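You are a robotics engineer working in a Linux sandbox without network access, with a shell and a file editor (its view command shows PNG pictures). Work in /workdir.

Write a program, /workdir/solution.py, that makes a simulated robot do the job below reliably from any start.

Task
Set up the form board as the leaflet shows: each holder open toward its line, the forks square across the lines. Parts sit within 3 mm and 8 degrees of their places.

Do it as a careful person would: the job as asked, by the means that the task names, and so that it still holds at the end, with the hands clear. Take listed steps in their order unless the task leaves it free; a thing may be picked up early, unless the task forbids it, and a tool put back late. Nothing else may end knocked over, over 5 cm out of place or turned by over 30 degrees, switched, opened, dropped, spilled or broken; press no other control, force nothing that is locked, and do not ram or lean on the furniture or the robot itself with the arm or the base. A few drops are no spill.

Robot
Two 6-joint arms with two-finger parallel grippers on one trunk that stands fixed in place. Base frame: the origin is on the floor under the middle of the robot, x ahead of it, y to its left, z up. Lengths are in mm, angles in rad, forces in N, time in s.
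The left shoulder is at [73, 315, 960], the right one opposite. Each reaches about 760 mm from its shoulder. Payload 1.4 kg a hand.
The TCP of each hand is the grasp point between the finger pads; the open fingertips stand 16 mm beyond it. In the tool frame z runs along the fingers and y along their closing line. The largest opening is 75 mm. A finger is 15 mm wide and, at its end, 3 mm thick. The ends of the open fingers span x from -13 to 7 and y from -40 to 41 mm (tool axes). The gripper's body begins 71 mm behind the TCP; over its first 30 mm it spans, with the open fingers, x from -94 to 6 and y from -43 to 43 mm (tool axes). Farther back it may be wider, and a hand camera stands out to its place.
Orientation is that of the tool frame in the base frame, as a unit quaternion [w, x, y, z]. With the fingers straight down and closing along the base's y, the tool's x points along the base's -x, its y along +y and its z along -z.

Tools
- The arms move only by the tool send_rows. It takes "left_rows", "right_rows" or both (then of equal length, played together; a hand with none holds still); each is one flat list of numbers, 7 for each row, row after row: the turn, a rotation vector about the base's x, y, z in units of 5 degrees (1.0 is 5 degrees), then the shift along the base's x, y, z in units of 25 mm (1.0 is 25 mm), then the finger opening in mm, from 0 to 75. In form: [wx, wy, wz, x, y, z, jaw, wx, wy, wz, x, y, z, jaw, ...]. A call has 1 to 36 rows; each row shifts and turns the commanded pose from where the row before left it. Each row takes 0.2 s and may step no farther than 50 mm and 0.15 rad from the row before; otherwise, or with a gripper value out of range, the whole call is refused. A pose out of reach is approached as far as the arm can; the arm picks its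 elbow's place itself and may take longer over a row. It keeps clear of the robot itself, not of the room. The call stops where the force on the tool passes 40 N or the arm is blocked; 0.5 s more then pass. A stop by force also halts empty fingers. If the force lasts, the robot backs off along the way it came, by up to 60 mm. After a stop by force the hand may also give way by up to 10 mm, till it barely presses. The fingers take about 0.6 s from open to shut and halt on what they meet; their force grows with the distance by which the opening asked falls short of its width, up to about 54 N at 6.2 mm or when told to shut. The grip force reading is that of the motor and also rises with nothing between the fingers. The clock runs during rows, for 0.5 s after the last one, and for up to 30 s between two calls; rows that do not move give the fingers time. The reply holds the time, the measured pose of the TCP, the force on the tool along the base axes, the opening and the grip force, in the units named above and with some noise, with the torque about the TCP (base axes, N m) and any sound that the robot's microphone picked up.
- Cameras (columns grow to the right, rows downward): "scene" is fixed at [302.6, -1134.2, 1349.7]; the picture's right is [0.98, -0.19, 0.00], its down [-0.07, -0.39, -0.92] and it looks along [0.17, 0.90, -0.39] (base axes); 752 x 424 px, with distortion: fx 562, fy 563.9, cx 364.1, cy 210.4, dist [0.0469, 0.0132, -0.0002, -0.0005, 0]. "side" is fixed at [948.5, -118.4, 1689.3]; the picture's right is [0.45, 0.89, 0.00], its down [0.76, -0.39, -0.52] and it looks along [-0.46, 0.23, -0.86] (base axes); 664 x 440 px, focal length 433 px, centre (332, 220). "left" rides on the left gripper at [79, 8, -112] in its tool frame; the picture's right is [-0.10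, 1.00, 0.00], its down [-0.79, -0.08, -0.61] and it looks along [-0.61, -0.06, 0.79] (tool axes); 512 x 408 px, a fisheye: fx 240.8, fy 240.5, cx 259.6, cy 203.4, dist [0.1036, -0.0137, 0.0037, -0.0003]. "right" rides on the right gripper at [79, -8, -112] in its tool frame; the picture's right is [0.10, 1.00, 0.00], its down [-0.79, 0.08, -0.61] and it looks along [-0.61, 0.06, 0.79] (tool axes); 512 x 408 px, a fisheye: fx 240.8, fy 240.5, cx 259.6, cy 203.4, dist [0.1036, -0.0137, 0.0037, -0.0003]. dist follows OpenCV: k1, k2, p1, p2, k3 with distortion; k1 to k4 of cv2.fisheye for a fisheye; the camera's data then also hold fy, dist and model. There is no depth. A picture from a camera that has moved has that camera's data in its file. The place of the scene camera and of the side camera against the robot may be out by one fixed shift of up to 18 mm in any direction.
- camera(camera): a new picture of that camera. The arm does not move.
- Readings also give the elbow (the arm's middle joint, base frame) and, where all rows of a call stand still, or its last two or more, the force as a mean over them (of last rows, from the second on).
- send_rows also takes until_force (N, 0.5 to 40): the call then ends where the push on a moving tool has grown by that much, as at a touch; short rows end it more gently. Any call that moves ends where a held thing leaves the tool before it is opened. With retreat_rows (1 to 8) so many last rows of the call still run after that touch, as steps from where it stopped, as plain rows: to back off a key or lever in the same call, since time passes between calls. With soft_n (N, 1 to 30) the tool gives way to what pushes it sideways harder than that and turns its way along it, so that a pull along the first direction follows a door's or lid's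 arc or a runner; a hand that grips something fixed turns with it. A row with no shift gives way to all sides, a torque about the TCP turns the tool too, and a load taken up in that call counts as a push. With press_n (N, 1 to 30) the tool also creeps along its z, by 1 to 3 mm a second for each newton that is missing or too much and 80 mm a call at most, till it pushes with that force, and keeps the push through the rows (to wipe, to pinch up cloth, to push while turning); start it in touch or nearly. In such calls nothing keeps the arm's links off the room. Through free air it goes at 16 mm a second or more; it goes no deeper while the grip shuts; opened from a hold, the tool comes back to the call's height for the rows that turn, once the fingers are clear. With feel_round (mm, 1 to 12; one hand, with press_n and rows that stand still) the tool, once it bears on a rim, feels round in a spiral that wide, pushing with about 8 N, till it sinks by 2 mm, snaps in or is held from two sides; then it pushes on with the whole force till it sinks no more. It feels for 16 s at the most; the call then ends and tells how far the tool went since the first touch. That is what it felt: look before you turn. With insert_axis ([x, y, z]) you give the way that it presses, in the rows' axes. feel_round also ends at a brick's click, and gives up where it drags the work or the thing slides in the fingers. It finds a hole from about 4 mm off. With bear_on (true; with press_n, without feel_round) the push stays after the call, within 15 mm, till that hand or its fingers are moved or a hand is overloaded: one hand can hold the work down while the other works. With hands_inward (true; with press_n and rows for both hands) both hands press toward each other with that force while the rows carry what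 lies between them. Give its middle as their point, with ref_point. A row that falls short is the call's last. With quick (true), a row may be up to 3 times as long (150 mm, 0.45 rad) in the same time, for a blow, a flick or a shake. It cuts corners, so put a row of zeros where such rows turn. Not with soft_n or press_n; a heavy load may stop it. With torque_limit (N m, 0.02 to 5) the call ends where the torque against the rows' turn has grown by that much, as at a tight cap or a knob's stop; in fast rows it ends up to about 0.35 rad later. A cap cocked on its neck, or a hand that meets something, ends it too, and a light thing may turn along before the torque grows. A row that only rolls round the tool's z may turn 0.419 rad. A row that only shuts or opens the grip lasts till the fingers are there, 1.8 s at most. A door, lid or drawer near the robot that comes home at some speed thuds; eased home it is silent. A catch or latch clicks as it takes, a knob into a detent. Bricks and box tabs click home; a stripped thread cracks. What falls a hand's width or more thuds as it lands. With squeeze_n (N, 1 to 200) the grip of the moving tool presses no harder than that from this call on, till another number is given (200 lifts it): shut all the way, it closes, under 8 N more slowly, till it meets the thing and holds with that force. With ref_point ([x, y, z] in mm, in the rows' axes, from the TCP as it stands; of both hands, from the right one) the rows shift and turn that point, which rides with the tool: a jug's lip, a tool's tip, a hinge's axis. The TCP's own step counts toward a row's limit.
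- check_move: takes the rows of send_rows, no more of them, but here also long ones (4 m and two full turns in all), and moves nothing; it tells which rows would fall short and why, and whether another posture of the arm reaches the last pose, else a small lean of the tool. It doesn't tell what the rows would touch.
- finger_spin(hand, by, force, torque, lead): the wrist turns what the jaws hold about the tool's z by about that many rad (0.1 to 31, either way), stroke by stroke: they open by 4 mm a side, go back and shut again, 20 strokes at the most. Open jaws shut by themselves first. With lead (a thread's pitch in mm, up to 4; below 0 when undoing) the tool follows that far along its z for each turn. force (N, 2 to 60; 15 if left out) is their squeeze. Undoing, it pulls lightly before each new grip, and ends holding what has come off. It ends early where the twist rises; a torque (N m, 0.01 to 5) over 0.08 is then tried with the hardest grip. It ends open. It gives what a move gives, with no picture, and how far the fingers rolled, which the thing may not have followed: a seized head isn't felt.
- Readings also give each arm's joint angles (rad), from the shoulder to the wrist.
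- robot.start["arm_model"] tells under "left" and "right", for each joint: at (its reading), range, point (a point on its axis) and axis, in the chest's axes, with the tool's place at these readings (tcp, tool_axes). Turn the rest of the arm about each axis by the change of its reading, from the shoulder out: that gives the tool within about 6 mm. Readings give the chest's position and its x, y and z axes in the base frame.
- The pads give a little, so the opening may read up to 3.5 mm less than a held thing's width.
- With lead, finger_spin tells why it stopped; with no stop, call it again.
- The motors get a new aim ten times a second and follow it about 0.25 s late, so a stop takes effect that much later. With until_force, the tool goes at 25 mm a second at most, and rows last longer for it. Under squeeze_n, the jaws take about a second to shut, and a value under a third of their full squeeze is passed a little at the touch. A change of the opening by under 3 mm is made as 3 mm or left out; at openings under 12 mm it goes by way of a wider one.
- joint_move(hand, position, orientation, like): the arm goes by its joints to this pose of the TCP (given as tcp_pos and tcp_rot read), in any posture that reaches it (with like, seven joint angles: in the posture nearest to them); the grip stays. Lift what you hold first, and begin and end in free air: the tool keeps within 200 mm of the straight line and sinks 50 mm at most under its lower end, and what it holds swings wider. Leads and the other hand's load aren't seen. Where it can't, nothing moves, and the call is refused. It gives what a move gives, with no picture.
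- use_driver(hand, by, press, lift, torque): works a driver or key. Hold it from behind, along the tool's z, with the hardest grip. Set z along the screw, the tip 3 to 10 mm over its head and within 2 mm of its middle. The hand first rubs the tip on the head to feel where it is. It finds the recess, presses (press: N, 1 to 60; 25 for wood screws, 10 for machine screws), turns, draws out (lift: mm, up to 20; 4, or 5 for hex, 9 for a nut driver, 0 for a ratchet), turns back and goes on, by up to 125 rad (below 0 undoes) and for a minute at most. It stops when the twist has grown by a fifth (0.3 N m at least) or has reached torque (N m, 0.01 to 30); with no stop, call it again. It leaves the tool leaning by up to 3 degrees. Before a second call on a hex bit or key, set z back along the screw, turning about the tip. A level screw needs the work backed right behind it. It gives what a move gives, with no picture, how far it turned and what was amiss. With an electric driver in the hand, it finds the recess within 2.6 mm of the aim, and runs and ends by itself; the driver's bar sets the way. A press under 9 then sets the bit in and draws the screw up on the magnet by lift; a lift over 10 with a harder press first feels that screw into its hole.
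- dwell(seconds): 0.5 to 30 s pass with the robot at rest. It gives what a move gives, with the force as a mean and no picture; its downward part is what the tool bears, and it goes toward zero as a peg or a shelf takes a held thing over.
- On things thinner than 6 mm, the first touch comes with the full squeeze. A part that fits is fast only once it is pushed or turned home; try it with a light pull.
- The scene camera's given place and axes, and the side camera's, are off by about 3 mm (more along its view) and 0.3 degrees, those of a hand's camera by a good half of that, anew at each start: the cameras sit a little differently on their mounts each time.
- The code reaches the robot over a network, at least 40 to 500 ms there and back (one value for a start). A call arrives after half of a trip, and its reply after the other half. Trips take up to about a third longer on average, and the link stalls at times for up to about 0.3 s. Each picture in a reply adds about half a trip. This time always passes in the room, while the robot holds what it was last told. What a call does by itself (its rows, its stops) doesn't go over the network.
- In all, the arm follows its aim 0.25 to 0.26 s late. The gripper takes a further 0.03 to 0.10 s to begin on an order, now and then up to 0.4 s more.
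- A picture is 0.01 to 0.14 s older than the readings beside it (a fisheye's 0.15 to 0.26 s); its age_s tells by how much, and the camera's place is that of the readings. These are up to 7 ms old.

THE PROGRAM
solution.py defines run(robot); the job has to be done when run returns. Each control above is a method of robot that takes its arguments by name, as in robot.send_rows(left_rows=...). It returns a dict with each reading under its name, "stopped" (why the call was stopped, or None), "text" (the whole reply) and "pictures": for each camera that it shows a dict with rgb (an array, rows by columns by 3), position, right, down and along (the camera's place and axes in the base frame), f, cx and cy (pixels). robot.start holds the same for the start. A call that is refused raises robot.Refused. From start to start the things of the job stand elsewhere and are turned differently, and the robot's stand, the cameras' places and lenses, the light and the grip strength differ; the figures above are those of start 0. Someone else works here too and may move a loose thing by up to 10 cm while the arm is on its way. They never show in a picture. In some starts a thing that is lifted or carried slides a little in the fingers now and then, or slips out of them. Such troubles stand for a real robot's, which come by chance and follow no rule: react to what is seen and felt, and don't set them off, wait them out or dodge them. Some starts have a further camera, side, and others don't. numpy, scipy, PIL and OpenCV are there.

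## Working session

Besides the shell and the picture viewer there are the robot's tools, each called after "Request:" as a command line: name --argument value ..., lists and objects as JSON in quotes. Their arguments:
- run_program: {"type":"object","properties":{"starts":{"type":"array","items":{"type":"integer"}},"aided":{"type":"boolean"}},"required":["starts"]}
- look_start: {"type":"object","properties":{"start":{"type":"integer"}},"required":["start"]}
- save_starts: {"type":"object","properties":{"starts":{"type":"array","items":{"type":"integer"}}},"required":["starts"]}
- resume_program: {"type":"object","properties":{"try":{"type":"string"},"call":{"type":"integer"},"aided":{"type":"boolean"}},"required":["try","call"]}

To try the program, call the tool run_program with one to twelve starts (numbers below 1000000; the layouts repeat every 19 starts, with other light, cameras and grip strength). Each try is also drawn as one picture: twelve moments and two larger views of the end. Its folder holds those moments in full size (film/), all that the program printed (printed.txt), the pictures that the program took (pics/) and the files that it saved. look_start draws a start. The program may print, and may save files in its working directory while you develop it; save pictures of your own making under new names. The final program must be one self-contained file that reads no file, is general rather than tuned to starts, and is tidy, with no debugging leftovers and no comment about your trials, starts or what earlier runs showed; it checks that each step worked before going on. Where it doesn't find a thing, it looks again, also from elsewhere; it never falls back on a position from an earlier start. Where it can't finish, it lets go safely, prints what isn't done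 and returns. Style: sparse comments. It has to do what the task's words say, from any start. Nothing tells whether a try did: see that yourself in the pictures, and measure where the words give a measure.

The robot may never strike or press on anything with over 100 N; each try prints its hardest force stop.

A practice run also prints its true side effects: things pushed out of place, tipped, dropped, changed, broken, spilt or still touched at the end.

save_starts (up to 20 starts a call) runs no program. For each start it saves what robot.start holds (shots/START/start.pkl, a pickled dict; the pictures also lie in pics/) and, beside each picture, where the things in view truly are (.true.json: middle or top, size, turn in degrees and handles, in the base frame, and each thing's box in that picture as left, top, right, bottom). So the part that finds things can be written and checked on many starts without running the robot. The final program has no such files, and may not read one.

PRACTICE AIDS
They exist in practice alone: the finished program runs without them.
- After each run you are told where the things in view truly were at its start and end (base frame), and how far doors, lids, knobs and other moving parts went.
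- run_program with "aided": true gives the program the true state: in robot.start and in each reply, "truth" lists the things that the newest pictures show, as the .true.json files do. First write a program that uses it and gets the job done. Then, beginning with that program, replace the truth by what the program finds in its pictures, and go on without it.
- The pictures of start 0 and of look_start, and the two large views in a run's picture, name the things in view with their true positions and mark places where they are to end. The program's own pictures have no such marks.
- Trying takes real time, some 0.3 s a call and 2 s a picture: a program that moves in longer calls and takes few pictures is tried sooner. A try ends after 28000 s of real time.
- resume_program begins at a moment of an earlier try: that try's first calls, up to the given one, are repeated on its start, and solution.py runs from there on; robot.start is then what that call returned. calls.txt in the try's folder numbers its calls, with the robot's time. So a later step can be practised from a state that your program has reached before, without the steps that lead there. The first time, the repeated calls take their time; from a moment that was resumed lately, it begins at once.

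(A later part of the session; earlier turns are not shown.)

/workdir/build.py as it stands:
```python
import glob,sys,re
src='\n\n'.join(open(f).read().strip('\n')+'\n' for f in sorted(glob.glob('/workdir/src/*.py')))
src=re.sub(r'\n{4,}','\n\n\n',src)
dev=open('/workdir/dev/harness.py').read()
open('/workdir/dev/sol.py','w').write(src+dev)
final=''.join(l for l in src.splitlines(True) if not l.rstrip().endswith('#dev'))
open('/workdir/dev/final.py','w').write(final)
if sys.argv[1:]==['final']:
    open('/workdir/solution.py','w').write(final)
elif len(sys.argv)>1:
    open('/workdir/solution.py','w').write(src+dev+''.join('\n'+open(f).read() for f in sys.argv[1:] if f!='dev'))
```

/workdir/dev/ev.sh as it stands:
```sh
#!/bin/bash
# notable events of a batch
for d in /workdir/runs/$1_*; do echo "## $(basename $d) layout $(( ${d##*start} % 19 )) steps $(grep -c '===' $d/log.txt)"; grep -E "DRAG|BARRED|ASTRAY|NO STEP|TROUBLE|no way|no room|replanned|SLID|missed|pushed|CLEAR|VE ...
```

Request:
run_program --starts '[239,258,277,296,246,265]' --aided true

```text
start 239: the program ran to its end; ended at 198 s after 107 calls; force stops 0; side effects: none; picture: runs/032_start239/film.png
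truly, at the start (base frame, mm): clip nest middle [454.0, 416.0, 762.0], turned -32.0 degrees; clip nest middle [370.0, 150.0, 762.0], turned -167.0 degrees; guide post middle [531.0, 419.0, 776.0], turned 56.0 degrees; guide post middle [422.0, 364.0, 776.0], turned 169.0 degrees; guide post middle [510.0, 208.0, 776.0], turned -47.0 degrees; guide post middle [382.0, 251.0, 776.0], turned 98.0 degrees; routing fork middle [585.0, 312.0, 783.0], turned -90.0 degrees; routing fork middle [585.0, 258.0, 783.0], turned -90.0 degrees; routing fork middle [635.0, 312.0, 783.0], turned -90.0 degrees; routing fork middle [635.0, 258.0, 783.0], turned -90.0 degrees; routing fork middle [685.0, 312.0, 783.0], turned -90.0 degrees; connector holder middle [381.0, -306.0, 762.0], turned 53.0 degrees; connector holder middle [510.0, -317.0, 763.0], turned -23.0 degrees; connector holder middle [761.0, -109.0, 758.0], turned -97.0 degrees; connector holder middle [377.0, -222.0, 758.0], turned -36.0 degrees
truly, at the end (base frame, mm): clip nest middle [454.0, 416.0, 762.0], turned -32.0 degrees; clip nest middle [370.0, 150.0, 762.0], turned -167.0 degrees; guide post middle [531.0, 419.0, 776.0], turned 56.0 degrees; guide post middle [422.0, 364.0, 776.0], turned 169.0 degrees; guide post middle [510.0, 208.0, 776.0], turned -47.0 degrees; guide post middle [382.0, 251.0, 776.0], turned 98.0 degrees; routing fork middle [585.0, 312.0, 783.0], turned -90.0 degrees; routing fork middle [585.0, 258.0, 783.0], turned -90.0 degrees; routing fork middle [635.0, 312.0, 783.0], turned -90.0 degrees; routing fork middle [635.0, 258.0, 783.0], turned -90.0 degrees; routing fork middle [685.0, 312.0, 783.0], turned -90.0 degrees; connector holder middle [381.0, -306.0, 762.0], turned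 53.0 degrees; connector holder middle [510.0, -317.0, 763.0], turned -23.0 degrees; connector holder middle [738.0, -314.0, 758.0], turned -105.0 degrees; connector holder middle [377.0, -222.0, 758.0], turned -36.0 degrees
VERDICT BAD [('red', [0.0, 200.0], np.float64(414.7), 126), ('blue', [118.0, 70.0], np.float64(339.5), 105)] [463.11 126.  ]
calls 107 clock 197.5 cpu 42

start 258: the program ran to its end; ended at 198 s after 108 calls; force stops 0; side effects: none; picture: runs/032_start258/film.png
truly, at the start (base frame, mm): clip nest middle [454.0, 416.0, 762.0], turned -32.0 degrees; clip nest middle [370.0, 150.0, 762.0], turned -167.0 degrees; guide post middle [531.0, 419.0, 776.0], turned 56.0 degrees; guide post middle [422.0, 364.0, 776.0], turned 169.0 degrees; guide post middle [510.0, 208.0, 776.0], turned -47.0 degrees; guide post middle [382.0, 251.0, 776.0], turned 98.0 degrees; routing fork middle [585.0, 312.0, 783.0], turned -90.0 degrees; routing fork middle [585.0, 258.0, 783.0], turned -90.0 degrees; routing fork middle [635.0, 312.0, 783.0], turned -90.0 degrees; routing fork middle [635.0, 258.0, 783.0], turned -90.0 degrees; routing fork middle [685.0, 312.0, 783.0], turned -90.0 degrees; connector holder middle [381.0, -306.0, 762.0], turned 53.0 degrees; connector holder middle [510.0, -317.0, 763.0], turned -23.0 degrees; connector holder middle [761.0, -109.0, 758.0], turned -97.0 degrees; connector holder middle [377.0, -222.0, 758.0], turned -36.0 degrees
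truly, at the end (base frame, mm): clip nest middle [454.0, 416.0, 762.0], turned -32.0 degrees; clip nest middle [370.0, 150.0, 762.0], turned -167.0 degrees; guide post middle [531.0, 419.0, 776.0], turned 56.0 degrees; guide post middle [422.0, 364.0, 776.0], turned 169.0 degrees; guide post middle [510.0, 208.0, 776.0], turned -47.0 degrees; guide post middle [382.0, 251.0, 776.0], turned 98.0 degrees; routing fork middle [585.0, 312.0, 783.0], turned -90.0 degrees; routing fork middle [585.0, 258.0, 783.0], turned -90.0 degrees; routing fork middle [635.0, 312.0, 783.0], turned -90.0 degrees; routing fork middle [635.0, 258.0, 783.0], turned -90.0 degrees; routing fork middle [685.0, 312.0, 783.0], turned -90.0 degrees; connector holder middle [381.0, -306.0, 762.0], turned 53.0 degrees; connector holder middle [510.0, -317.0, 763.0], turned -23.0 degrees; connector holder middle [735.0, -299.0, 758.0], turned -111.0 degrees; connector holder middle [377.0, -222.0, 758.0], turned -36.0 degrees
VERDICT BAD [('red', [0.0, 200.0], np.float64(414.7), 126), ('blue', [118.0, 70.0], np.float64(324.2), 111)] [463.11 126.  ]
calls 108 clock 197.5 cpu 42

start 277: the program ran to its end; ended at 206 s after 106 calls; force stops 0; side effects: none; picture: runs/032_start277/film.png
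truly, at the start (base frame, mm): clip nest middle [454.0, 416.0, 762.0], turned -32.0 degrees; clip nest middle [370.0, 150.0, 762.0], turned -167.0 degrees; guide post middle [531.0, 419.0, 776.0], turned 56.0 degrees; guide post middle [423.0, 364.0, 776.0], turned 169.0 degrees; guide post middle [510.0, 208.0, 776.0], turned -47.0 degrees; guide post middle [382.0, 251.0, 776.0], turned 98.0 degrees; routing fork middle [585.0, 312.0, 783.0], turned -90.0 degrees; routing fork middle [585.0, 258.0, 783.0], turned -90.0 degrees; routing fork middle [635.0, 312.0, 783.0], turned -90.0 degrees; routing fork middle [635.0, 258.0, 783.0], turned -90.0 degrees; routing fork middle [685.0, 312.0, 783.0], turned -90.0 degrees; connector holder middle [380.0, -306.0, 762.0], turned 53.0 degrees; connector holder middle [510.0, -317.0, 763.0], turned -23.0 degrees; connector holder middle [761.0, -110.0, 758.0], turned -97.0 degrees; connector holder middle [377.0, -222.0, 758.0], turned -36.0 degrees
truly, at the end (base frame, mm): clip nest middle [454.0, 416.0, 762.0], turned -32.0 degrees; clip nest middle [370.0, 150.0, 762.0], turned -167.0 degrees; guide post middle [531.0, 419.0, 776.0], turned 56.0 degrees; guide post middle [423.0, 364.0, 776.0], turned 169.0 degrees; guide post middle [510.0, 208.0, 776.0], turned -47.0 degrees; guide post middle [382.0, 251.0, 776.0], turned 98.0 degrees; routing fork middle [585.0, 312.0, 783.0], turned -90.0 degrees; routing fork middle [585.0, 258.0, 783.0], turned -90.0 degrees; routing fork middle [635.0, 312.0, 783.0], turned -90.0 degrees; routing fork middle [635.0, 258.0, 783.0], turned -90.0 degrees; routing fork middle [685.0, 312.0, 783.0], turned -90.0 degrees; connector holder middle [380.0, -306.0, 762.0], turned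 53.0 degrees; connector holder middle [510.0, -317.0, 763.0], turned -23.0 degrees; connector holder middle [738.0, -317.0, 758.0], turned -109.0 degrees; connector holder middle [377.0, -222.0, 758.0], turned -36.0 degrees
VERDICT BAD [('red', [0.0, 200.0], np.float64(414.7), 126), ('blue', [118.0, 70.0], np.float64(342.4), 109)] [463.11 126.  ]
calls 106 clock 205.3 cpu 41

start 296: the program ran to its end; ended at 203 s after 109 calls; force stops 0; side effects: none; picture: runs/032_start296/film.png
truly, at the start (base frame, mm): clip nest middle [454.0, 416.0, 762.0], turned -32.0 degrees; clip nest middle [370.0, 150.0, 762.0], turned -167.0 degrees; guide post middle [531.0, 419.0, 776.0], turned 56.0 degrees; guide post middle [422.0, 364.0, 776.0], turned 169.0 degrees; guide post middle [510.0, 208.0, 776.0], turned -47.0 degrees; guide post middle [382.0, 251.0, 776.0], turned 98.0 degrees; routing fork middle [585.0, 312.0, 783.0], turned -90.0 degrees; routing fork middle [585.0, 258.0, 783.0], turned -90.0 degrees; routing fork middle [635.0, 312.0, 783.0], turned -90.0 degrees; routing fork middle [635.0, 258.0, 783.0], turned -90.0 degrees; routing fork middle [685.0, 312.0, 783.0], turned -90.0 degrees; connector holder middle [381.0, -306.0, 762.0], turned 53.0 degrees; connector holder middle [510.0, -317.0, 763.0], turned -23.0 degrees; connector holder middle [761.0, -109.0, 758.0], turned -97.0 degrees; connector holder middle [377.0, -222.0, 758.0], turned -36.0 degrees
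truly, at the end (base frame, mm): clip nest middle [454.0, 416.0, 762.0], turned -32.0 degrees; clip nest middle [370.0, 150.0, 762.0], turned -167.0 degrees; guide post middle [531.0, 419.0, 776.0], turned 56.0 degrees; guide post middle [422.0, 364.0, 776.0], turned 169.0 degrees; guide post middle [510.0, 208.0, 776.0], turned -47.0 degrees; guide post middle [382.0, 251.0, 776.0], turned 98.0 degrees; routing fork middle [585.0, 312.0, 783.0], turned -90.0 degrees; routing fork middle [585.0, 258.0, 783.0], turned -90.0 degrees; routing fork middle [635.0, 312.0, 783.0], turned -90.0 degrees; routing fork middle [635.0, 258.0, 783.0], turned -90.0 degrees; routing fork middle [685.0, 312.0, 783.0], turned -90.0 degrees; connector holder middle [381.0, -306.0, 762.0], turned 53.0 degrees; connector holder middle [510.0, -317.0, 763.0], turned -23.0 degrees; connector holder middle [736.0, -241.0, 758.0], turned -100.0 degrees; connector holder middle [377.0, -222.0, 758.0], turned -36.0 degrees
VERDICT BAD [('red', [0.0, 200.0], np.float64(414.7), 126), ('blue', [118.0, 70.0], np.float64(267.5), 100)] [463.11 126.  ]
calls 109 clock 203.0 cpu 42

start 246: the program ran to its end; ended at 171 s after 84 calls; force stops 0; side effects: none; picture: runs/032_start246/film.png
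truly, at the start (base frame, mm): clip nest middle [667.0, 239.0, 762.0], turned -165.0 degrees; clip nest middle [330.0, 273.0, 762.0], turned -93.0 degrees; guide post middle [580.0, 115.0, 757.0], turned 59.0 degrees; guide post middle [326.0, 318.0, 777.0], turned 122.0 degrees; guide post middle [554.0, 311.0, 777.0], turned -105.0 degrees; guide post middle [438.0, 302.0, 776.0], turned -78.0 degrees; routing fork middle [485.0, 212.0, 783.0], turned -90.0 degrees; routing fork middle [485.0, 158.0, 783.0], turned -90.0 degrees; routing fork middle [535.0, 212.0, 783.0], turned -90.0 degrees; routing fork middle [535.0, 158.0, 783.0], turned -90.0 degrees; routing fork middle [585.0, 212.0, 783.0], turned -90.0 degrees; connector holder middle [322.0, -525.0, 758.0], turned -27.0 degrees; connector holder middle [263.0, -260.0, 758.0], turned 107.0 degrees; connector holder middle [467.0, -568.0, 762.0], turned 99.0 degrees; connector holder middle [724.0, -405.0, 762.0], turned -63.0 degrees
truly, at the end (base frame, mm): clip nest middle [667.0, 239.0, 762.0], turned -165.0 degrees; clip nest middle [330.0, 273.0, 762.0], turned -93.0 degrees; guide post middle [580.0, 115.0, 757.0], turned 59.0 degrees; guide post middle [326.0, 318.0, 777.0], turned 122.0 degrees; guide post middle [554.0, 311.0, 777.0], turned -105.0 degrees; guide post middle [438.0, 302.0, 776.0], turned -78.0 degrees; routing fork middle [485.0, 212.0, 783.0], turned -90.0 degrees; routing fork middle [485.0, 158.0, 783.0], turned -90.0 degrees; routing fork middle [535.0, 212.0, 783.0], turned -90.0 degrees; routing fork middle [535.0, 158.0, 783.0], turned -90.0 degrees; routing fork middle [585.0, 212.0, 783.0], turned -90.0 degrees; connector holder middle [322.0, -525.0, 758.0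], turned -27.0 degrees; connector holder middle [263.0, -260.0, 758.0], turned 107.0 degrees; connector holder middle [467.0, -568.0, 762.0], turned 99.0 degrees; connector holder middle [717.0, -412.0, 758.0], turned -75.0 degrees
VERDICT BAD [('red', [0.0, 200.0], np.float64(367.4), 90), ('blue', [118.0, 70.0], np.float64(360.1), 90)] [572.43 163.  ]
calls 84 clock 171.1 cpu 38

start 265: the program ran to its end; ended at 212 s after 105 calls; force stops 0; side effects: none; picture: runs/032_start265/film.png
truly, at the start (base frame, mm): clip nest middle [667.0, 238.0, 762.0], turned -165.0 degrees; clip nest middle [330.0, 273.0, 762.0], turned -93.0 degrees; guide post middle [580.0, 115.0, 757.0], turned 59.0 degrees; guide post middle [326.0, 317.0, 777.0], turned 122.0 degrees; guide post middle [555.0, 311.0, 777.0], turned -105.0 degrees; guide post middle [438.0, 302.0, 776.0], turned -78.0 degrees; routing fork middle [485.0, 212.0, 783.0], turned -90.0 degrees; routing fork middle [485.0, 158.0, 783.0], turned -90.0 degrees; routing fork middle [535.0, 212.0, 783.0], turned -90.0 degrees; routing fork middle [535.0, 158.0, 783.0], turned -90.0 degrees; routing fork middle [585.0, 212.0, 783.0], turned -90.0 degrees; connector holder middle [322.0, -525.0, 758.0], turned -27.0 degrees; connector holder middle [263.0, -260.0, 758.0], turned 107.0 degrees; connector holder middle [467.0, -568.0, 762.0], turned 99.0 degrees; connector holder middle [724.0, -405.0, 762.0], turned -63.0 degrees
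truly, at the end (base frame, mm): clip nest middle [667.0, 238.0, 762.0], turned -165.0 degrees; clip nest middle [330.0, 273.0, 762.0], turned -93.0 degrees; guide post middle [580.0, 115.0, 757.0], turned 59.0 degrees; guide post middle [326.0, 317.0, 777.0], turned 122.0 degrees; guide post middle [555.0, 311.0, 777.0], turned -105.0 degrees; guide post middle [438.0, 302.0, 776.0], turned -78.0 degrees; routing fork middle [485.0, 212.0, 783.0], turned -90.0 degrees; routing fork middle [485.0, 158.0, 783.0], turned -90.0 degrees; routing fork middle [535.0, 212.0, 783.0], turned -90.0 degrees; routing fork middle [535.0, 158.0, 783.0], turned -90.0 degrees; routing fork middle [585.0, 212.0, 783.0], turned -90.0 degrees; connector holder middle [322.0, -525.0, 758.0], turned -27.0 degrees; connector holder middle [263.0, -260.0, 758.0], turned 107.0 degrees; connector holder middle [467.0, -568.0, 762.0], turned 99.0 degrees; connector holder middle [700.0, -414.0, 759.0], turned -103.0 degrees
VERDICT BAD [('red', [0.0, 200.0], np.float64(367.4), 90), ('blue', [118.0, 70.0], np.float64(355.7), 171)] [572.43 171.  ]
calls 105 clock 211.5 cpu 44
```

```bash
cd /workdir/dev && export OMP_NUM_THREADS=1; for s in 239 258 277 296 246 265; do echo "## $s"; grep -E "DRAG|dragged|(inspected|before pick) (yellow|green|blue|red)|TROUBLE|review" ../runs/032_start$s/log.txt | sed -E 's/ +/ /g' | cut -c1-130; grep -c blocked ../runs/032_start$s/calls.txt; done
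```

```text
## 239
[57] inspected yellow [203.9 -59.8 -2.4] tilt 89 yaw 82.4 [1.09 0.68 0.6 0.12 2. ] err [-1.2 -0.3 -0.5] tilt 89/90 dyaw -0.6 
[57] === DRAG yellow [203.93 -59.83 -2.38] [ -24.34 -107.08 0. ] [ -0.14 0.66 0.74 198.33 0.97 -0.04 0.22 -50.97 0.18 0.75 -0.64 2
[60] before pick yellow [204.4 -59.5 -2.6] tilt 90 yaw 82.5 [1.06 0.66 0.69 0.1 2. ] err [-0.8 0.1 -0.7] tilt 90/90 dyaw -0.5 
[72] dragged [ -23.86 -104.38 0. ] [5. 2.1 3.6]
[80] inspected yellow [ 185.4 -160.6 -2.1] tilt 88 yaw 79.2 [1.02 0.65 0.57 0.07 2. ] err [-0.7 0.2 -0.2] tilt 88/90 dyaw -0.8 
[80] === DRAG yellow [ 185.43 -160.59 -2.07] [ -8.27 -109.27 -0. ] [ -0.1 0.7 0.71 178.63 0.99 0.03 0.11 -150.51 0.06 0.72 -0.7 28
[83] before pick yellow [ 185.4 -160.4 -2.2] tilt 89 yaw 80.0 [1.12 0.69 0.69 0.13 2. ] err [-0.8 0.3 -0.3] tilt 89/90 dyaw -0.0 
[96] dragged [ -6.92 -107.49 0. ] [3.8 1.2 5.2]
[104] inspected yellow [ 182.2 -265.1 -1.7] tilt 88 yaw 73.9 [0.99 0.56 0.65 0.09 2. ] err [0.1 0. 0.2] tilt 88/90 dyaw -1.1 
[104] DRAGS DONE 2
0
## 258
[60] inspected yellow [203.9 -59.8 -2. ] tilt 88 yaw 82.0 [1.04 0.64 0.58 0.04 2. ] err [-1.2 -0.2 -0.2] tilt 88/90 dyaw -1.0 
[60] === DRAG yellow [203.93 -59.81 -2.05] [ -23.77 -106.91 0. ] [ 0.42 -0.53 0.74 198.01 -0.89 -0.39 0.22 -46.42 0.18 -0.75 -0.64
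[63] before pick yellow [205.3 -59.8 -2.4] tilt 90 yaw 82.3 [1.11 0.71 0.63 0.08 3. ] err [ 0.2 -0.3 -0.4] tilt 90/90 dyaw -0.7 
[75] dragged [ -22.95 -104.75 0. ] [4.9 3.8 3.1]
[80] review yellow [ 184.68 -154.12 -2.38] [0.31 0.02 1. 1.11] [1.21 0.7 0.69 0.15 1. ] [10.74 0.07]
[83] inspected yellow [ 183. -164.6 -1.5] tilt 89 yaw 78.2 [1.19 0.72 0.68 0.15 2. ] err [-0.1 -0.7 0.4] tilt 89/90 dyaw 0.2 
[83] === DRAG yellow [ 183. -164.6 -1.51] [ -8.95 -109.21 0. ] [ -0.1 0.7 0.71 175.57 0.99 0.03 0.11 -154.33 0.06 0.72 -0.7 29.18]
[86] before pick yellow [ 183.6 -164. -2.3] tilt 89 yaw 77.9 [1.23 0.73 0.78 0.25 2. ] err [ 0.5 -0.2 -0.4] tilt 89/90 dyaw -0.1 
[97] dragged [ -8.65 -107.13 -0. ] [5.5 1.2 4.6]
[105] inspected yellow [ 178.8 -251.2 -1.5] tilt 87 yaw 68.1 [1. 0.61 0.57 0.05 2. ] err [-0.1 -0.7 0.3] tilt 87/90 dyaw -0.9 
[105] DRAGS DONE 2
0
## 277
[57] inspected yellow [203.7 -59.7 -1.8] tilt 88 yaw 82.0 [1.05 0.67 0.56 0.07 2. ] err [-1.5 0.8 0. ] tilt 88/90 dyaw -1.0 
[57] === DRAG yellow [203.69 -59.73 -1.82] [ -23.6 -107. 0. ] [ 0.34 -0.59 0.74 196.71 -0.94 -0.26 0.22 -46.43 0.06 -0.77 -0.64 28
[60] before pick yellow [204.4 -60. -2.6] tilt 90 yaw 82.2 [1.22 0.77 0.71 0.25 3. ] err [-0.8 0.5 -0.6] tilt 90/90 dyaw -0.8 
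[71] dragged [ -22.09 -105.46 -0. ] [4.8 3.3 4. ]
[76] review yellow [ 184.48 -154.97 -2.6 ] [ 0.27 -0.05 1. 1.22] [1.32 0.82 0.65 0.19 1. ] [11.02 0.07]
[79] inspected yellow [ 186.6 -165.2 -2. ] tilt 89 yaw 77.5 [1.26 0.78 0.7 0.14 2. ] err [-0.5 0.7 -0.1] tilt 89/90 dyaw 0.5 
[79] === DRAG yellow [ 186.64 -165.24 -2.04] [ -8.97 -109.22 0. ] [ -0.1 0.7 0.71 179.77 0.99 0.03 0.11 -154.69 0.06 0.72 -0.7 28.
[82] before pick yellow [ 187. -165.1 -2.2] tilt 89 yaw 76.9 [1.23 0.76 0.75 0.25 3. ] err [-0.1 0.8 -0.3] tilt 89/90 dyaw -0.1 
[95] dragged [ -8.55 -104.95 -0. ] [6.9 1.5 3.3]
[100] review yellow [ 179.32 -259.58 -2.22] [0.16 0.05 0.95 1.23] [0.91 0.5 0.58 0.01 1. ] [9.46 3.01]
[103] inspected yellow [ 181.8 -268.8 -1.6] tilt 87 yaw -111.0 [0.96 0.55 0.58 0.01 2. ] err [-0.2 -0.3 0.2] tilt 87/90 dyaw 178.0
[103] DRAGS DONE 2
0
## 296
[63] inspected yellow [204.6 -59.9 -2. ] tilt 88 yaw 82.9 [1.03 0.59 0.63 0.04 2. ] err [-0.6 -0.4 -0.2] tilt 88/90 dyaw -0.1 
[63] === DRAG yellow [204.56 -59.94 -2.04] [-26.17 -88.03 0. ] [ 0.42 -0.53 0.74 198.75 -0.89 -0.4 0.22 -46.55 0.18 -0.75 -0.64 27
[66] before pick yellow [206.3 -60.2 -2.4] tilt 90 yaw 82.4 [1.08 0.67 0.61 0.09 2. ] err [ 1.1 -0.7 -0.4] tilt 90/90 dyaw -0.6 
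[78] dragged [-25.38 -87.56 0. ] [4.7 2.8 4.9]
[86] review yellow [ 183.46 -139.03 -2.42] [ 0.35 -0.01 0.91 1.08] [0.91 0.77 0.46 0.07 1. ] [10.87 0.05]
[86] inspected yellow [ 179.9 -148. -2. ] tilt 88 yaw 81.3 [1. 0.76 0.52 0.1 2. ] err [-1.2 -0.4 -0.1] tilt 88/90 dyaw 0.3 
[86] === DRAG yellow [ 179.93 -148. -2.01] [ -2.68 -47.33 0. ] [ -0.12 0.7 0.71 173.06 0.99 0.05 0.13 -137.64 0.06 0.72 -0.7 28.65
[89] before pick yellow [ 180.9 -147.6 -2.5] tilt 88 yaw 80.6 [1.03 0.73 0.6 0.15 2. ] err [-0.2 0.1 -0.6] tilt 88/90 dyaw -0.4 
[98] dragged [ -2.06 -45.51 0. ] [7. 2.5 4.7]
[106] inspected yellow [ 179.9 -191.5 -1.6] tilt 87 yaw 79.5 [0.94 0.61 0.49 0.01 2. ] err [-0.3 0.3 0.2] tilt 87/90 dyaw -0.5 
[106] DRAGS DONE 2
0
## 246
[65] inspected green [ 263.8 -255.1 5.9] tilt 0 yaw 117.1 [1.03 0.58 0.65 0.25 2. ] err [-0.2 -0.1 -0.3] tilt 0/0 dyaw 0.1 
[65] === DRAG green [ 263.84 -255.07 5.88] [-110.39 -9. 0. ] [ -0.14 -0.7 0.7 252.14 -0.99 0.06 -0.14 -274.9 0.06 -0.72 -0.7 36.33
[68] before pick green [ 264.5 -255.4 6.2] tilt 0 yaw 117.2 [1.09 0.64 0.73 0.25 3. ] err [ 0.5 -0.4 -0. ] tilt 0/0 dyaw 0.2 
[73] dragged [-28.65 4.71 -0. ] [-7.7 1.2 2.5]
[78] review green [ 238.74 -251.21 6.15] [ 0.09 -0.09 1. 1.09] [0.9 0.55 0.5 0. 1. ] [17.53 2.98]
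[81] inspected green [ 252.9 -262.7 -1.5] tilt 92 yaw 105.2 [1.07 0.63 0.65 0.14 2. ] err [-0.1 0.4 0.6] tilt 92/90 dyaw 0.2 
[81] DRAGS DONE 1
0
## 265
[69] inspected green [ 264.3 -255.1 5.9] tilt 0 yaw 116.9 [1.06 0.63 0.62 0.15 2. ] err [ 0.3 -0.1 -0.3] tilt 0/0 dyaw -0.1 
[69] === DRAG green [ 264.29 -255.06 5.9 ] [-109.41 -16.54 0. ] [ -0.14 -0.7 0.7 252.51 -0.99 0.06 -0.14 -274.92 0.06 -0.72 -0.7 3
[74] before pick green [ 264.2 -255.2 5.8] tilt 0 yaw 117.2 [1.08 0.7 0.75 0.25 2. ] err [ 0.2 -0.2 -0.4] tilt 0/0 dyaw 0.2 
[77] dragged [-24.93 3.31 -0. ] [ 5.2 -0.7 0.4]
[82] review green [ 241.78 -252.19 5.77] [-0.07 -0.17 1. 1.08] [0.88 0.35 0.47 0.08 1. ] [16.5 2.58]
[85] inspected green [ 259.8 -266.8 -0.8] tilt 89 yaw 77.7 [0.92 0.6 0.48 0.07 2. ] err [-1.1 1.3 1.1] tilt 89/90 dyaw -6.3 
[85] === DRAG green [ 259.8 -266.8 -0.81] [-111.01 0.64 0. ] [ 0.26 0.72 0.65 238.86 0.97 -0.23 -0.13 -279.78 0.05 0.66 -0.75 32.0
[88] before pick green [ 261.6 -268.6 -2.2] tilt 90 yaw 84.3 [1.14 0.63 0.8 0.25 2. ] err [ 0.8 -0. -0.2] tilt 90/90 dyaw 0.3 
[94] dragged [-46.79 6.87 -0. ] [ 7.7 -1.4 0.4]
[99] review green [ 219.5 -262.4 -2.16] [0.02 0.05 1. 1.14] [0.94 0.54 0.54 0.14 1. ] [20.55 1.54]
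[102] inspected green [ 240.2 -265.1 -4.9] tilt 171 yaw 76.1 [0.98 0.59 0.56 0.2 2. ] err [ 0.4 -0.5 0.3] tilt 171/171 dyaw -0.9 
[102] DRAGS DONE 2
0
```

```bash
cd /workdir && python3 build.py dev
```

```text
(no output)
```

Request:
run_program --starts '[265,246,296,284,221,222]' --aided true

```text
start 265: the program ran to its end; ended at 1395 s after 741 calls; force stops 0; side effects: none; picture: runs/033_start265/film.png
truly, at the start (base frame, mm): clip nest middle [667.0, 238.0, 762.0], turned -165.0 degrees; clip nest middle [330.0, 273.0, 762.0], turned -93.0 degrees; guide post middle [580.0, 115.0, 757.0], turned 59.0 degrees; guide post middle [326.0, 317.0, 777.0], turned 122.0 degrees; guide post middle [555.0, 311.0, 777.0], turned -105.0 degrees; guide post middle [438.0, 302.0, 776.0], turned -78.0 degrees; routing fork middle [485.0, 212.0, 783.0], turned -90.0 degrees; routing fork middle [485.0, 158.0, 783.0], turned -90.0 degrees; routing fork middle [535.0, 212.0, 783.0], turned -90.0 degrees; routing fork middle [535.0, 158.0, 783.0], turned -90.0 degrees; routing fork middle [585.0, 212.0, 783.0], turned -90.0 degrees; connector holder middle [322.0, -525.0, 758.0], turned -27.0 degrees; connector holder middle [263.0, -260.0, 758.0], turned 107.0 degrees; connector holder middle [467.0, -568.0, 762.0], turned 99.0 degrees; connector holder middle [724.0, -405.0, 762.0], turned -63.0 degrees
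truly, at the end (base frame, mm): clip nest middle [370.0, -298.0, 768.0], turned -153.0 degrees; clip nest middle [460.0, -128.0, 768.0], turned 125.0 degrees; guide post middle [405.0, -211.0, 782.0], turned -60.0 degrees; guide post middle [489.0, -258.0, 782.0], turned 31.0 degrees; guide post middle [433.0, -162.0, 782.0], turned -111.0 degrees; guide post middle [485.0, -56.0, 782.0], turned -83.0 degrees; routing fork middle [526.0, -80.0, 783.0], turned 0.0 degrees; routing fork middle [370.0, -255.0, 783.0], turned -90.0 degrees; routing fork middle [460.0, -10.0, 783.0], turned -90.0 degrees; routing fork middle [460.0, -225.0, 783.0], turned 90.0 degrees; routing fork middle [495.0, -305.0, 783.0], turned 135.0 degrees; connector holder middle [460.0, 50.0, 768.0], turned 90.0 degrees; connector holder middle [578.0, -80.0, 768.0], turned 0.0 degrees; connector holder middle [370.0, -352.0, 768.0], turned -90.0 degrees; connector holder middle [540.0, -350.0, 768.0], turned -45.0 degrees
VERDICT ok [0.4 0. ]
calls 741 clock 1394.6 cpu 171

start 246: the program ran to its end; ended at 1184 s after 635 calls; force stops 0; side effects: none; picture: runs/033_start246/film.png
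truly, at the start (base frame, mm): clip nest middle [667.0, 239.0, 762.0], turned -165.0 degrees; clip nest middle [330.0, 273.0, 762.0], turned -93.0 degrees; guide post middle [580.0, 115.0, 757.0], turned 59.0 degrees; guide post middle [326.0, 318.0, 777.0], turned 122.0 degrees; guide post middle [554.0, 311.0, 777.0], turned -105.0 degrees; guide post middle [438.0, 302.0, 776.0], turned -78.0 degrees; routing fork middle [485.0, 212.0, 783.0], turned -90.0 degrees; routing fork middle [485.0, 158.0, 783.0], turned -90.0 degrees; routing fork middle [535.0, 212.0, 783.0], turned -90.0 degrees; routing fork middle [535.0, 158.0, 783.0], turned -90.0 degrees; routing fork middle [585.0, 212.0, 783.0], turned -90.0 degrees; connector holder middle [322.0, -525.0, 758.0], turned -27.0 degrees; connector holder middle [263.0, -260.0, 758.0], turned 107.0 degrees; connector holder middle [467.0, -568.0, 762.0], turned 99.0 degrees; connector holder middle [724.0, -405.0, 762.0], turned -63.0 degrees
truly, at the end (base frame, mm): clip nest middle [370.0, -298.0, 768.0], turned -157.0 degrees; clip nest middle [460.0, -128.0, 768.0], turned 120.0 degrees; guide post middle [405.0, -211.0, 782.0], turned -51.0 degrees; guide post middle [489.0, -258.0, 782.0], turned 6.0 degrees; guide post middle [485.0, -56.0, 782.0], turned -131.0 degrees; guide post middle [433.0, -162.0, 782.0], turned -138.0 degrees; routing fork middle [460.0, -225.0, 783.0], turned -90.0 degrees; routing fork middle [526.0, -80.0, 783.0], turned 0.0 degrees; routing fork middle [460.0, -10.0, 783.0], turned -90.0 degrees; routing fork middle [370.0, -255.0, 783.0], turned 90.0 degrees; routing fork middle [495.0, -305.0, 783.0], turned 135.0 degrees; connector holder middle [460.0, 50.0, 768.0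], turned 90.0 degrees; connector holder middle [578.0, -80.0, 768.0], turned 0.0 degrees; connector holder middle [370.0, -352.0, 768.0], turned -90.0 degrees; connector holder middle [540.0, -350.0, 768.0], turned -45.0 degrees
VERDICT ok [0.4 0. ]
calls 635 clock 1183.9 cpu 133

start 296: the program ran to its end; ended at 1354 s after 760 calls; force stops 0; side effects: none; picture: runs/033_start296/film.png
truly, at the start (base frame, mm): clip nest middle [454.0, 416.0, 762.0], turned -32.0 degrees; clip nest middle [370.0, 150.0, 762.0], turned -167.0 degrees; guide post middle [531.0, 419.0, 776.0], turned 56.0 degrees; guide post middle [422.0, 364.0, 776.0], turned 169.0 degrees; guide post middle [510.0, 208.0, 776.0], turned -47.0 degrees; guide post middle [382.0, 251.0, 776.0], turned 98.0 degrees; routing fork middle [585.0, 312.0, 783.0], turned -90.0 degrees; routing fork middle [585.0, 258.0, 783.0], turned -90.0 degrees; routing fork middle [635.0, 312.0, 783.0], turned -90.0 degrees; routing fork middle [635.0, 258.0, 783.0], turned -90.0 degrees; routing fork middle [685.0, 312.0, 783.0], turned -90.0 degrees; connector holder middle [381.0, -306.0, 762.0], turned 53.0 degrees; connector holder middle [510.0, -317.0, 763.0], turned -23.0 degrees; connector holder middle [761.0, -109.0, 758.0], turned -97.0 degrees; connector holder middle [377.0, -222.0, 758.0], turned -36.0 degrees
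truly, at the end (base frame, mm): clip nest middle [470.0, -198.0, 768.0], turned -14.0 degrees; clip nest middle [560.0, -28.0, 768.0], turned 106.0 degrees; guide post middle [585.0, 44.0, 782.0], turned 147.0 degrees; guide post middle [505.0, -111.0, 782.0], turned -108.0 degrees; guide post middle [533.0, -62.0, 782.0], turned -179.0 degrees; guide post middle [589.0, -158.0, 782.0], turned -9.0 degrees; routing fork middle [595.0, -205.0, 783.0], turned -45.0 degrees; routing fork middle [626.0, 20.0, 783.0], turned 180.0 degrees; routing fork middle [560.0, -125.0, 783.0], turned -90.0 degrees; routing fork middle [560.0, 90.0, 783.0], turned -90.0 degrees; routing fork middle [470.0, -155.0, 783.0], turned -90.0 degrees; connector holder middle [560.0, 150.0, 768.0], turned 90.0 degrees; connector holder middle [678.0, 20.0, 768.0], turned 0.0 degrees; connector holder middle [470.0, -252.0, 768.0], turned -90.0 degrees; connector holder middle [640.0, -250.0, 768.0], turned -45.0 degrees
VERDICT ok [0.4 0. ]
calls 760 clock 1353.9 cpu 148

start 284: the program ran to its end; ended at 1199 s after 586 calls; force stops 0; side effects: none; picture: runs/033_start284/film.png
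truly, at the start (base frame, mm): clip nest middle [667.0, 239.0, 762.0], turned -165.0 degrees; clip nest middle [330.0, 273.0, 762.0], turned -93.0 degrees; guide post middle [580.0, 115.0, 757.0], turned 59.0 degrees; guide post middle [326.0, 318.0, 777.0], turned 122.0 degrees; guide post middle [554.0, 311.0, 777.0], turned -105.0 degrees; guide post middle [438.0, 302.0, 776.0], turned -78.0 degrees; routing fork middle [485.0, 212.0, 783.0], turned -90.0 degrees; routing fork middle [485.0, 158.0, 783.0], turned -90.0 degrees; routing fork middle [535.0, 212.0, 783.0], turned -90.0 degrees; routing fork middle [535.0, 158.0, 783.0], turned -90.0 degrees; routing fork middle [585.0, 212.0, 783.0], turned -90.0 degrees; connector holder middle [322.0, -525.0, 758.0], turned -27.0 degrees; connector holder middle [263.0, -260.0, 758.0], turned 107.0 degrees; connector holder middle [467.0, -568.0, 762.0], turned 99.0 degrees; connector holder middle [724.0, -405.0, 762.0], turned -63.0 degrees
truly, at the end (base frame, mm): clip nest middle [370.0, -298.0, 768.0], turned -149.0 degrees; clip nest middle [460.0, -128.0, 768.0], turned 126.0 degrees; guide post middle [405.0, -211.0, 782.0], turned -44.0 degrees; guide post middle [489.0, -258.0, 782.0], turned 125.0 degrees; guide post middle [433.0, -162.0, 782.0], turned -124.0 degrees; guide post middle [485.0, -56.0, 782.0], turned 109.0 degrees; routing fork middle [460.0, -10.0, 783.0], turned -90.0 degrees; routing fork middle [495.0, -305.0, 783.0], turned -45.0 degrees; routing fork middle [460.0, -225.0, 783.0], turned 90.0 degrees; routing fork middle [526.0, -79.0, 783.0], turned 0.0 degrees; routing fork middle [370.0, -255.0, 783.0], turned 90.0 degrees; connector holder middle [460.0, 51.0, 768.0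], turned 90.0 degrees; connector holder middle [578.0, -79.0, 768.0], turned 0.0 degrees; connector holder middle [370.0, -351.0, 768.0], turned -90.0 degrees; connector holder middle [540.0, -350.0, 768.0], turned -45.0 degrees
VERDICT ok [1.02 0.  ]
calls 586 clock 1198.9 cpu 130

start 221: the program ran to its end; ended at 1050 s after 508 calls; force stops 0; side effects: none; picture: runs/033_start221/film.png
truly, at the start (base frame, mm): clip nest middle [537.0, 412.0, 762.0], turned 71.0 degrees; clip nest middle [495.0, 220.0, 762.0], turned -46.0 degrees; guide post middle [360.0, 390.0, 749.0], turned -97.0 degrees; guide post middle [436.0, 429.0, 776.0], turned 26.0 degrees; guide post middle [191.0, 199.0, 776.0], turned -176.0 degrees; guide post middle [360.0, 441.0, 776.0], turned 117.0 degrees; routing fork middle [385.0, 312.0, 783.0], turned -90.0 degrees; routing fork middle [385.0, 258.0, 783.0], turned -90.0 degrees; routing fork middle [435.0, 312.0, 783.0], turned -90.0 degrees; routing fork middle [435.0, 258.0, 783.0], turned -90.0 degrees; routing fork middle [485.0, 312.0, 783.0], turned -90.0 degrees; connector holder middle [475.0, -308.0, 758.0], turned -180.0 degrees; connector holder middle [560.0, -402.0, 762.0], turned -31.0 degrees; connector holder middle [367.0, -474.0, 762.0], turned 3.0 degrees; connector holder middle [237.0, -458.0, 762.0], turned 29.0 degrees
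truly, at the end (base frame, mm): clip nest middle [360.0, -28.0, 768.0], turned -105.0 degrees; clip nest middle [270.0, -198.0, 768.0], turned -40.0 degrees; guide post middle [305.0, -111.0, 782.0], turned -135.0 degrees; guide post middle [333.0, -62.0, 782.0], turned -83.0 degrees; guide post middle [389.0, -158.0, 782.0], turned 135.0 degrees; guide post middle [385.0, 44.0, 782.0], turned -77.0 degrees; routing fork middle [360.0, 90.0, 783.0], turned -90.0 degrees; routing fork middle [360.0, -125.0, 783.0], turned -90.0 degrees; routing fork middle [426.0, 20.0, 783.0], turned 180.0 degrees; routing fork middle [395.0, -205.0, 783.0], turned -46.0 degrees; routing fork middle [270.0, -155.0, 783.0], turned 90.0 degrees; connector holder middle [360.0, 150.0, 768.0], turned 90.0 degrees; connector holder middle [478.0, 20.0, 768.0], turned 0.0 degrees; connector holder middle [270.0, -252.0, 768.0], turned -90.0 degrees; connector holder middle [440.0, -250.0, 768.0], turned -45.0 degrees
VERDICT ok [0.4 1. ]
calls 508 clock 1049.0 cpu 105

start 222: the program ran to its end; ended at 1376 s after 650 calls; force stops 0; side effects: none; picture: runs/033_start222/film.png
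truly, at the start (base frame, mm): clip nest middle [332.0, 143.0, 762.0], turned -92.0 degrees; clip nest middle [593.0, 162.0, 753.0], turned -2.0 degrees; guide post middle [341.0, 184.0, 776.0], turned -63.0 degrees; guide post middle [488.0, 409.0, 776.0], turned -12.0 degrees; guide post middle [500.0, 338.0, 749.0], turned 15.0 degrees; guide post middle [586.0, 348.0, 776.0], turned 82.0 degrees; routing fork middle [535.0, 262.0, 783.0], turned -90.0 degrees; routing fork middle [535.0, 208.0, 783.0], turned -90.0 degrees; routing fork middle [585.0, 262.0, 783.0], turned -90.0 degrees; routing fork middle [585.0, 208.0, 783.0], turned -90.0 degrees; routing fork middle [635.0, 262.0, 783.0], turned -90.0 degrees; connector holder middle [331.0, -200.0, 762.0], turned -132.0 degrees; connector holder middle [411.0, -358.0, 758.0], turned 178.0 degrees; connector holder middle [543.0, -545.0, 762.0], turned 33.0 degrees; connector holder middle [457.0, -564.0, 762.0], turned -174.0 degrees
truly, at the end (base frame, mm): clip nest middle [510.0, -78.0, 768.0], turned -176.0 degrees; clip nest middle [420.0, -248.0, 768.0], turned -137.0 degrees; guide post middle [539.0, -208.0, 782.0], turned -110.0 degrees; guide post middle [535.0, -6.0, 782.0], turned 169.0 degrees; guide post middle [455.0, -161.0, 782.0], turned -60.0 degrees; guide post middle [483.0, -112.0, 782.0], turned 164.0 degrees; routing fork middle [576.0, -30.0, 783.0], turned 0.0 degrees; routing fork middle [510.0, 40.0, 783.0], turned -89.0 degrees; routing fork middle [545.0, -255.0, 783.0], turned -46.0 degrees; routing fork middle [510.0, -175.0, 783.0], turned -90.0 degrees; routing fork middle [420.0, -205.0, 783.0], turned 90.0 degrees; connector holder middle [510.0, 100.0, 768.0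], turned 90.0 degrees; connector holder middle [628.0, -30.0, 768.0], turned 0.0 degrees; connector holder middle [420.0, -302.0, 768.0], turned -90.0 degrees; connector holder middle [590.0, -300.0, 768.0], turned -45.0 degrees
VERDICT ok [0.4 1. ]
calls 650 clock 1374.7 cpu 127
```

```bash
cd /workdir/dev; ./ev.sh 033 16 140
```

```text
## 033_start221 layout 12 steps 19
[206] === black [ 75 308 9] tilt 0 left cost 1.9 tool tilt 0 grasp at [-5. 0. 12.] dir [ 0. 0. -1.] y [0. 1. 0.] CLEAR [ 80. 150. 0.] t 425 
[226] === black [124 361 9] tilt 0 left cost 2.0 tool tilt 0 grasp at [-5. 0. 12.] dir [ 0. 0. -1.] y [0. 1. 0.] CLEAR [-75. 35. 0.] t 464 c
VERDICT ok [0.4 1. ]
## 033_start222 layout 13 steps 24
VERDICT ok [0.4 1. ]
## 033_start246 layout 18 steps 24
[146] === DRAG green [ 264.6 -255.33 5.71] [-110.39 -8.99 0. ] [ -0.14 -0.7 0.7 252.79 -0.99 0.06 -0.14 -275.21 0.06 -0.72 -0.7 36.17]
[162] === DRAG green [ 261.22 -255.61 -0.73] [-110.46 -8.97 0. ] [ -0.08 -0.75 0.65 243.59 -1. 0.03 -0.09 -237.18 0.05 -0.66 -0.75 32.02]
VERDICT ok [0.4 0. ]
## 033_start265 layout 18 steps 26
[61] stock 14 {'black': 1} open 15 leaflet [238. 104.] views 20
[105] no way to the place [0.77]
[105] replanned [ -98.8 -413.78 -2.2 ] 7.295434502166991
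[164] === DRAG green [ 263.9 -255.13 5.05] [-110.39 -8.99 0. ] [ -0.14 -0.7 0.7 252.16 -0.99 0.06 -0.14 -274.98 0.06 -0.72 -0.7 35.5 ]
[197] === DRAG green [ 255.92 -264.16 -2.18] [-27.35 106.3 0. ] [ -0.14 -0.7 0.7 250. -0.99 0.06 -0.14 -274.87 0.06 -0.72 -0.7 28.48]
[449] hold carried w 13.0 SLID [ 7.1 -1.1 1.5] alt [ 7.1 -1.1 1.5] gain 0.23 of 0.53 err [ 0.2 -2.9 -1.7] tilt 7/0 dyaw 2.7
[449] no room at tool pose [inf]
[449] replanned [-75. 35. 0.] 7.269196427987196
[504] hold missed w 13.0 stay [ 0.1 0.4 -0.3] alt [-0.8 -4.1 0.5] gain 0.02 of 0.27 noreg err [-0.2 2. -2.9] tilt 1/2 dyaw -0.7
[513] hold missed w 13.0 stay [ 0. 0.2 -0.2] alt [-0.5 -3.9 -0.2] gain 0.04 of 0.25 noreg err [ 0.4 1.6 -2.5] tilt 3/3 dyaw -1.7
[520] hold missed w 13.0 SLID [-0.6 -3.8 -0.5] alt [-0.6 -3.8 -0.5] gain 0.04 of 0.59 err [-0.5 -0.7 -0.8] tilt 2/2 dyaw -1.3
[527] hold missed w 13.0 stay [ 0.1 -0.1 0.2] alt [-0. -0.5 0.7] gain 0.03 of 0.58 err [ 0.1 -1.6 0.1] tilt 2/2 dyaw -0.9
[536] hold missed w 13.0 stay [-0.1 -0.1 0.1] alt [-0.3 -0.4 0.5] gain 0.02 of 0.65 err [-0.4 -1.6 0. ] tilt 2/2 dyaw -1.0
[545] hold missed w 13.0 stay [ 0.1 -0. 0.1] alt [ 0.2 -0.2 0.4] gain 0.01 of 0.57 err [ 0.1 -1.1 -1. ] tilt 2/2 dyaw -0.9
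[547] replanned [-81.61 117.38 13.99] None
VERDICT ok [0.4 0. ]
## 033_start284 layout 18 steps 23
[154] === DRAG green [ 263.47 -255.22 6.17] [-83.72 67.26 0. ] [ 0.22 0.61 0.76 273.89 0.97 -0.19 -0.13 -267.05 0.06 0.77 -0.64 35.84]
[220] === black [-9 38 14] tilt 47 left cost 4.9 tool tilt 33 grasp at [ 0. 3. 26.] dir [-0. -0.3 -1. ] y [-1. 0. 0.] CLEAR [ 80. 150. 0.] t
VERDICT ok [1.02 0. ]
## 033_start296 layout 11 steps 27
[52] stock 14 {'black': 1} open 15 leaflet [233. 29.] views 17
[95] hold carried w 34.9 SLID [33.8 12.2 17.6] alt [33.8 12.2 17.6] gain 0.97 of 0.75 err [ 0.9 0.9 -1.5] tilt 34/34 dyaw 3.0
[95] replanned [-109.08 168.85 14. ] 5.903949075801049
[183] === DRAG yellow [204.13 -60.14 -1.87] [-26.11 -88.05 0. ] [ 0.42 -0.53 0.74 198.37 -0.89 -0.4 0.22 -46.93 0.18 -0.75 -0.64 27.76]
[202] === DRAG yellow [208.23 -59.23 -2.26] [-30.14 -99.42 0. ] [ -0.15 0.6 0.78 202.97 0.97 -0.06 0.23 -50.82 0.19 0.8 -0.57 26.51]
[224] === DRAG yellow [ 181.96 -152.62 -2.17] [ -3.77 -59.13 0. ] [ -0.12 0.7 0.71 175. 0.99 0.04 0.12 -142.07 0.06 0.72 -0.7 28.5 ]
[262] === DRAG yellow [ 185.45 -200.74 -1.77] [ -22.35 -107.33 0. ] [ -0.04 0.7 0.71 181.33 1. -0.01 0.07 -189.62 0.06 0.72 -0.7 28.89]
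[296] TROUBLE 0 Stopped('stopped in row 8 (right hand): the held thing left the tool; the commanded pose is now the measured one')
[426] hold missed w 22.3 stay [-0.1 0.1 -0.1] alt [-1. 0.2 -0.3] gain 0.02 of 0.30 err [ 0.5 -1.3 -0.2] tilt 3/3 dyaw 0.0
[551] hold missed w 12.8 SLID [-10.3 -2.2 3.9] alt [-10.3 -2.2 3.9] gain 0.08 of 0.26 err [-0.6 -0.4 0.3] tilt 13/13 dyaw -0.2
[553] replanned [-75. 35. 0.] 11.079392645278826
VERDICT ok [0.4 0. ]
```

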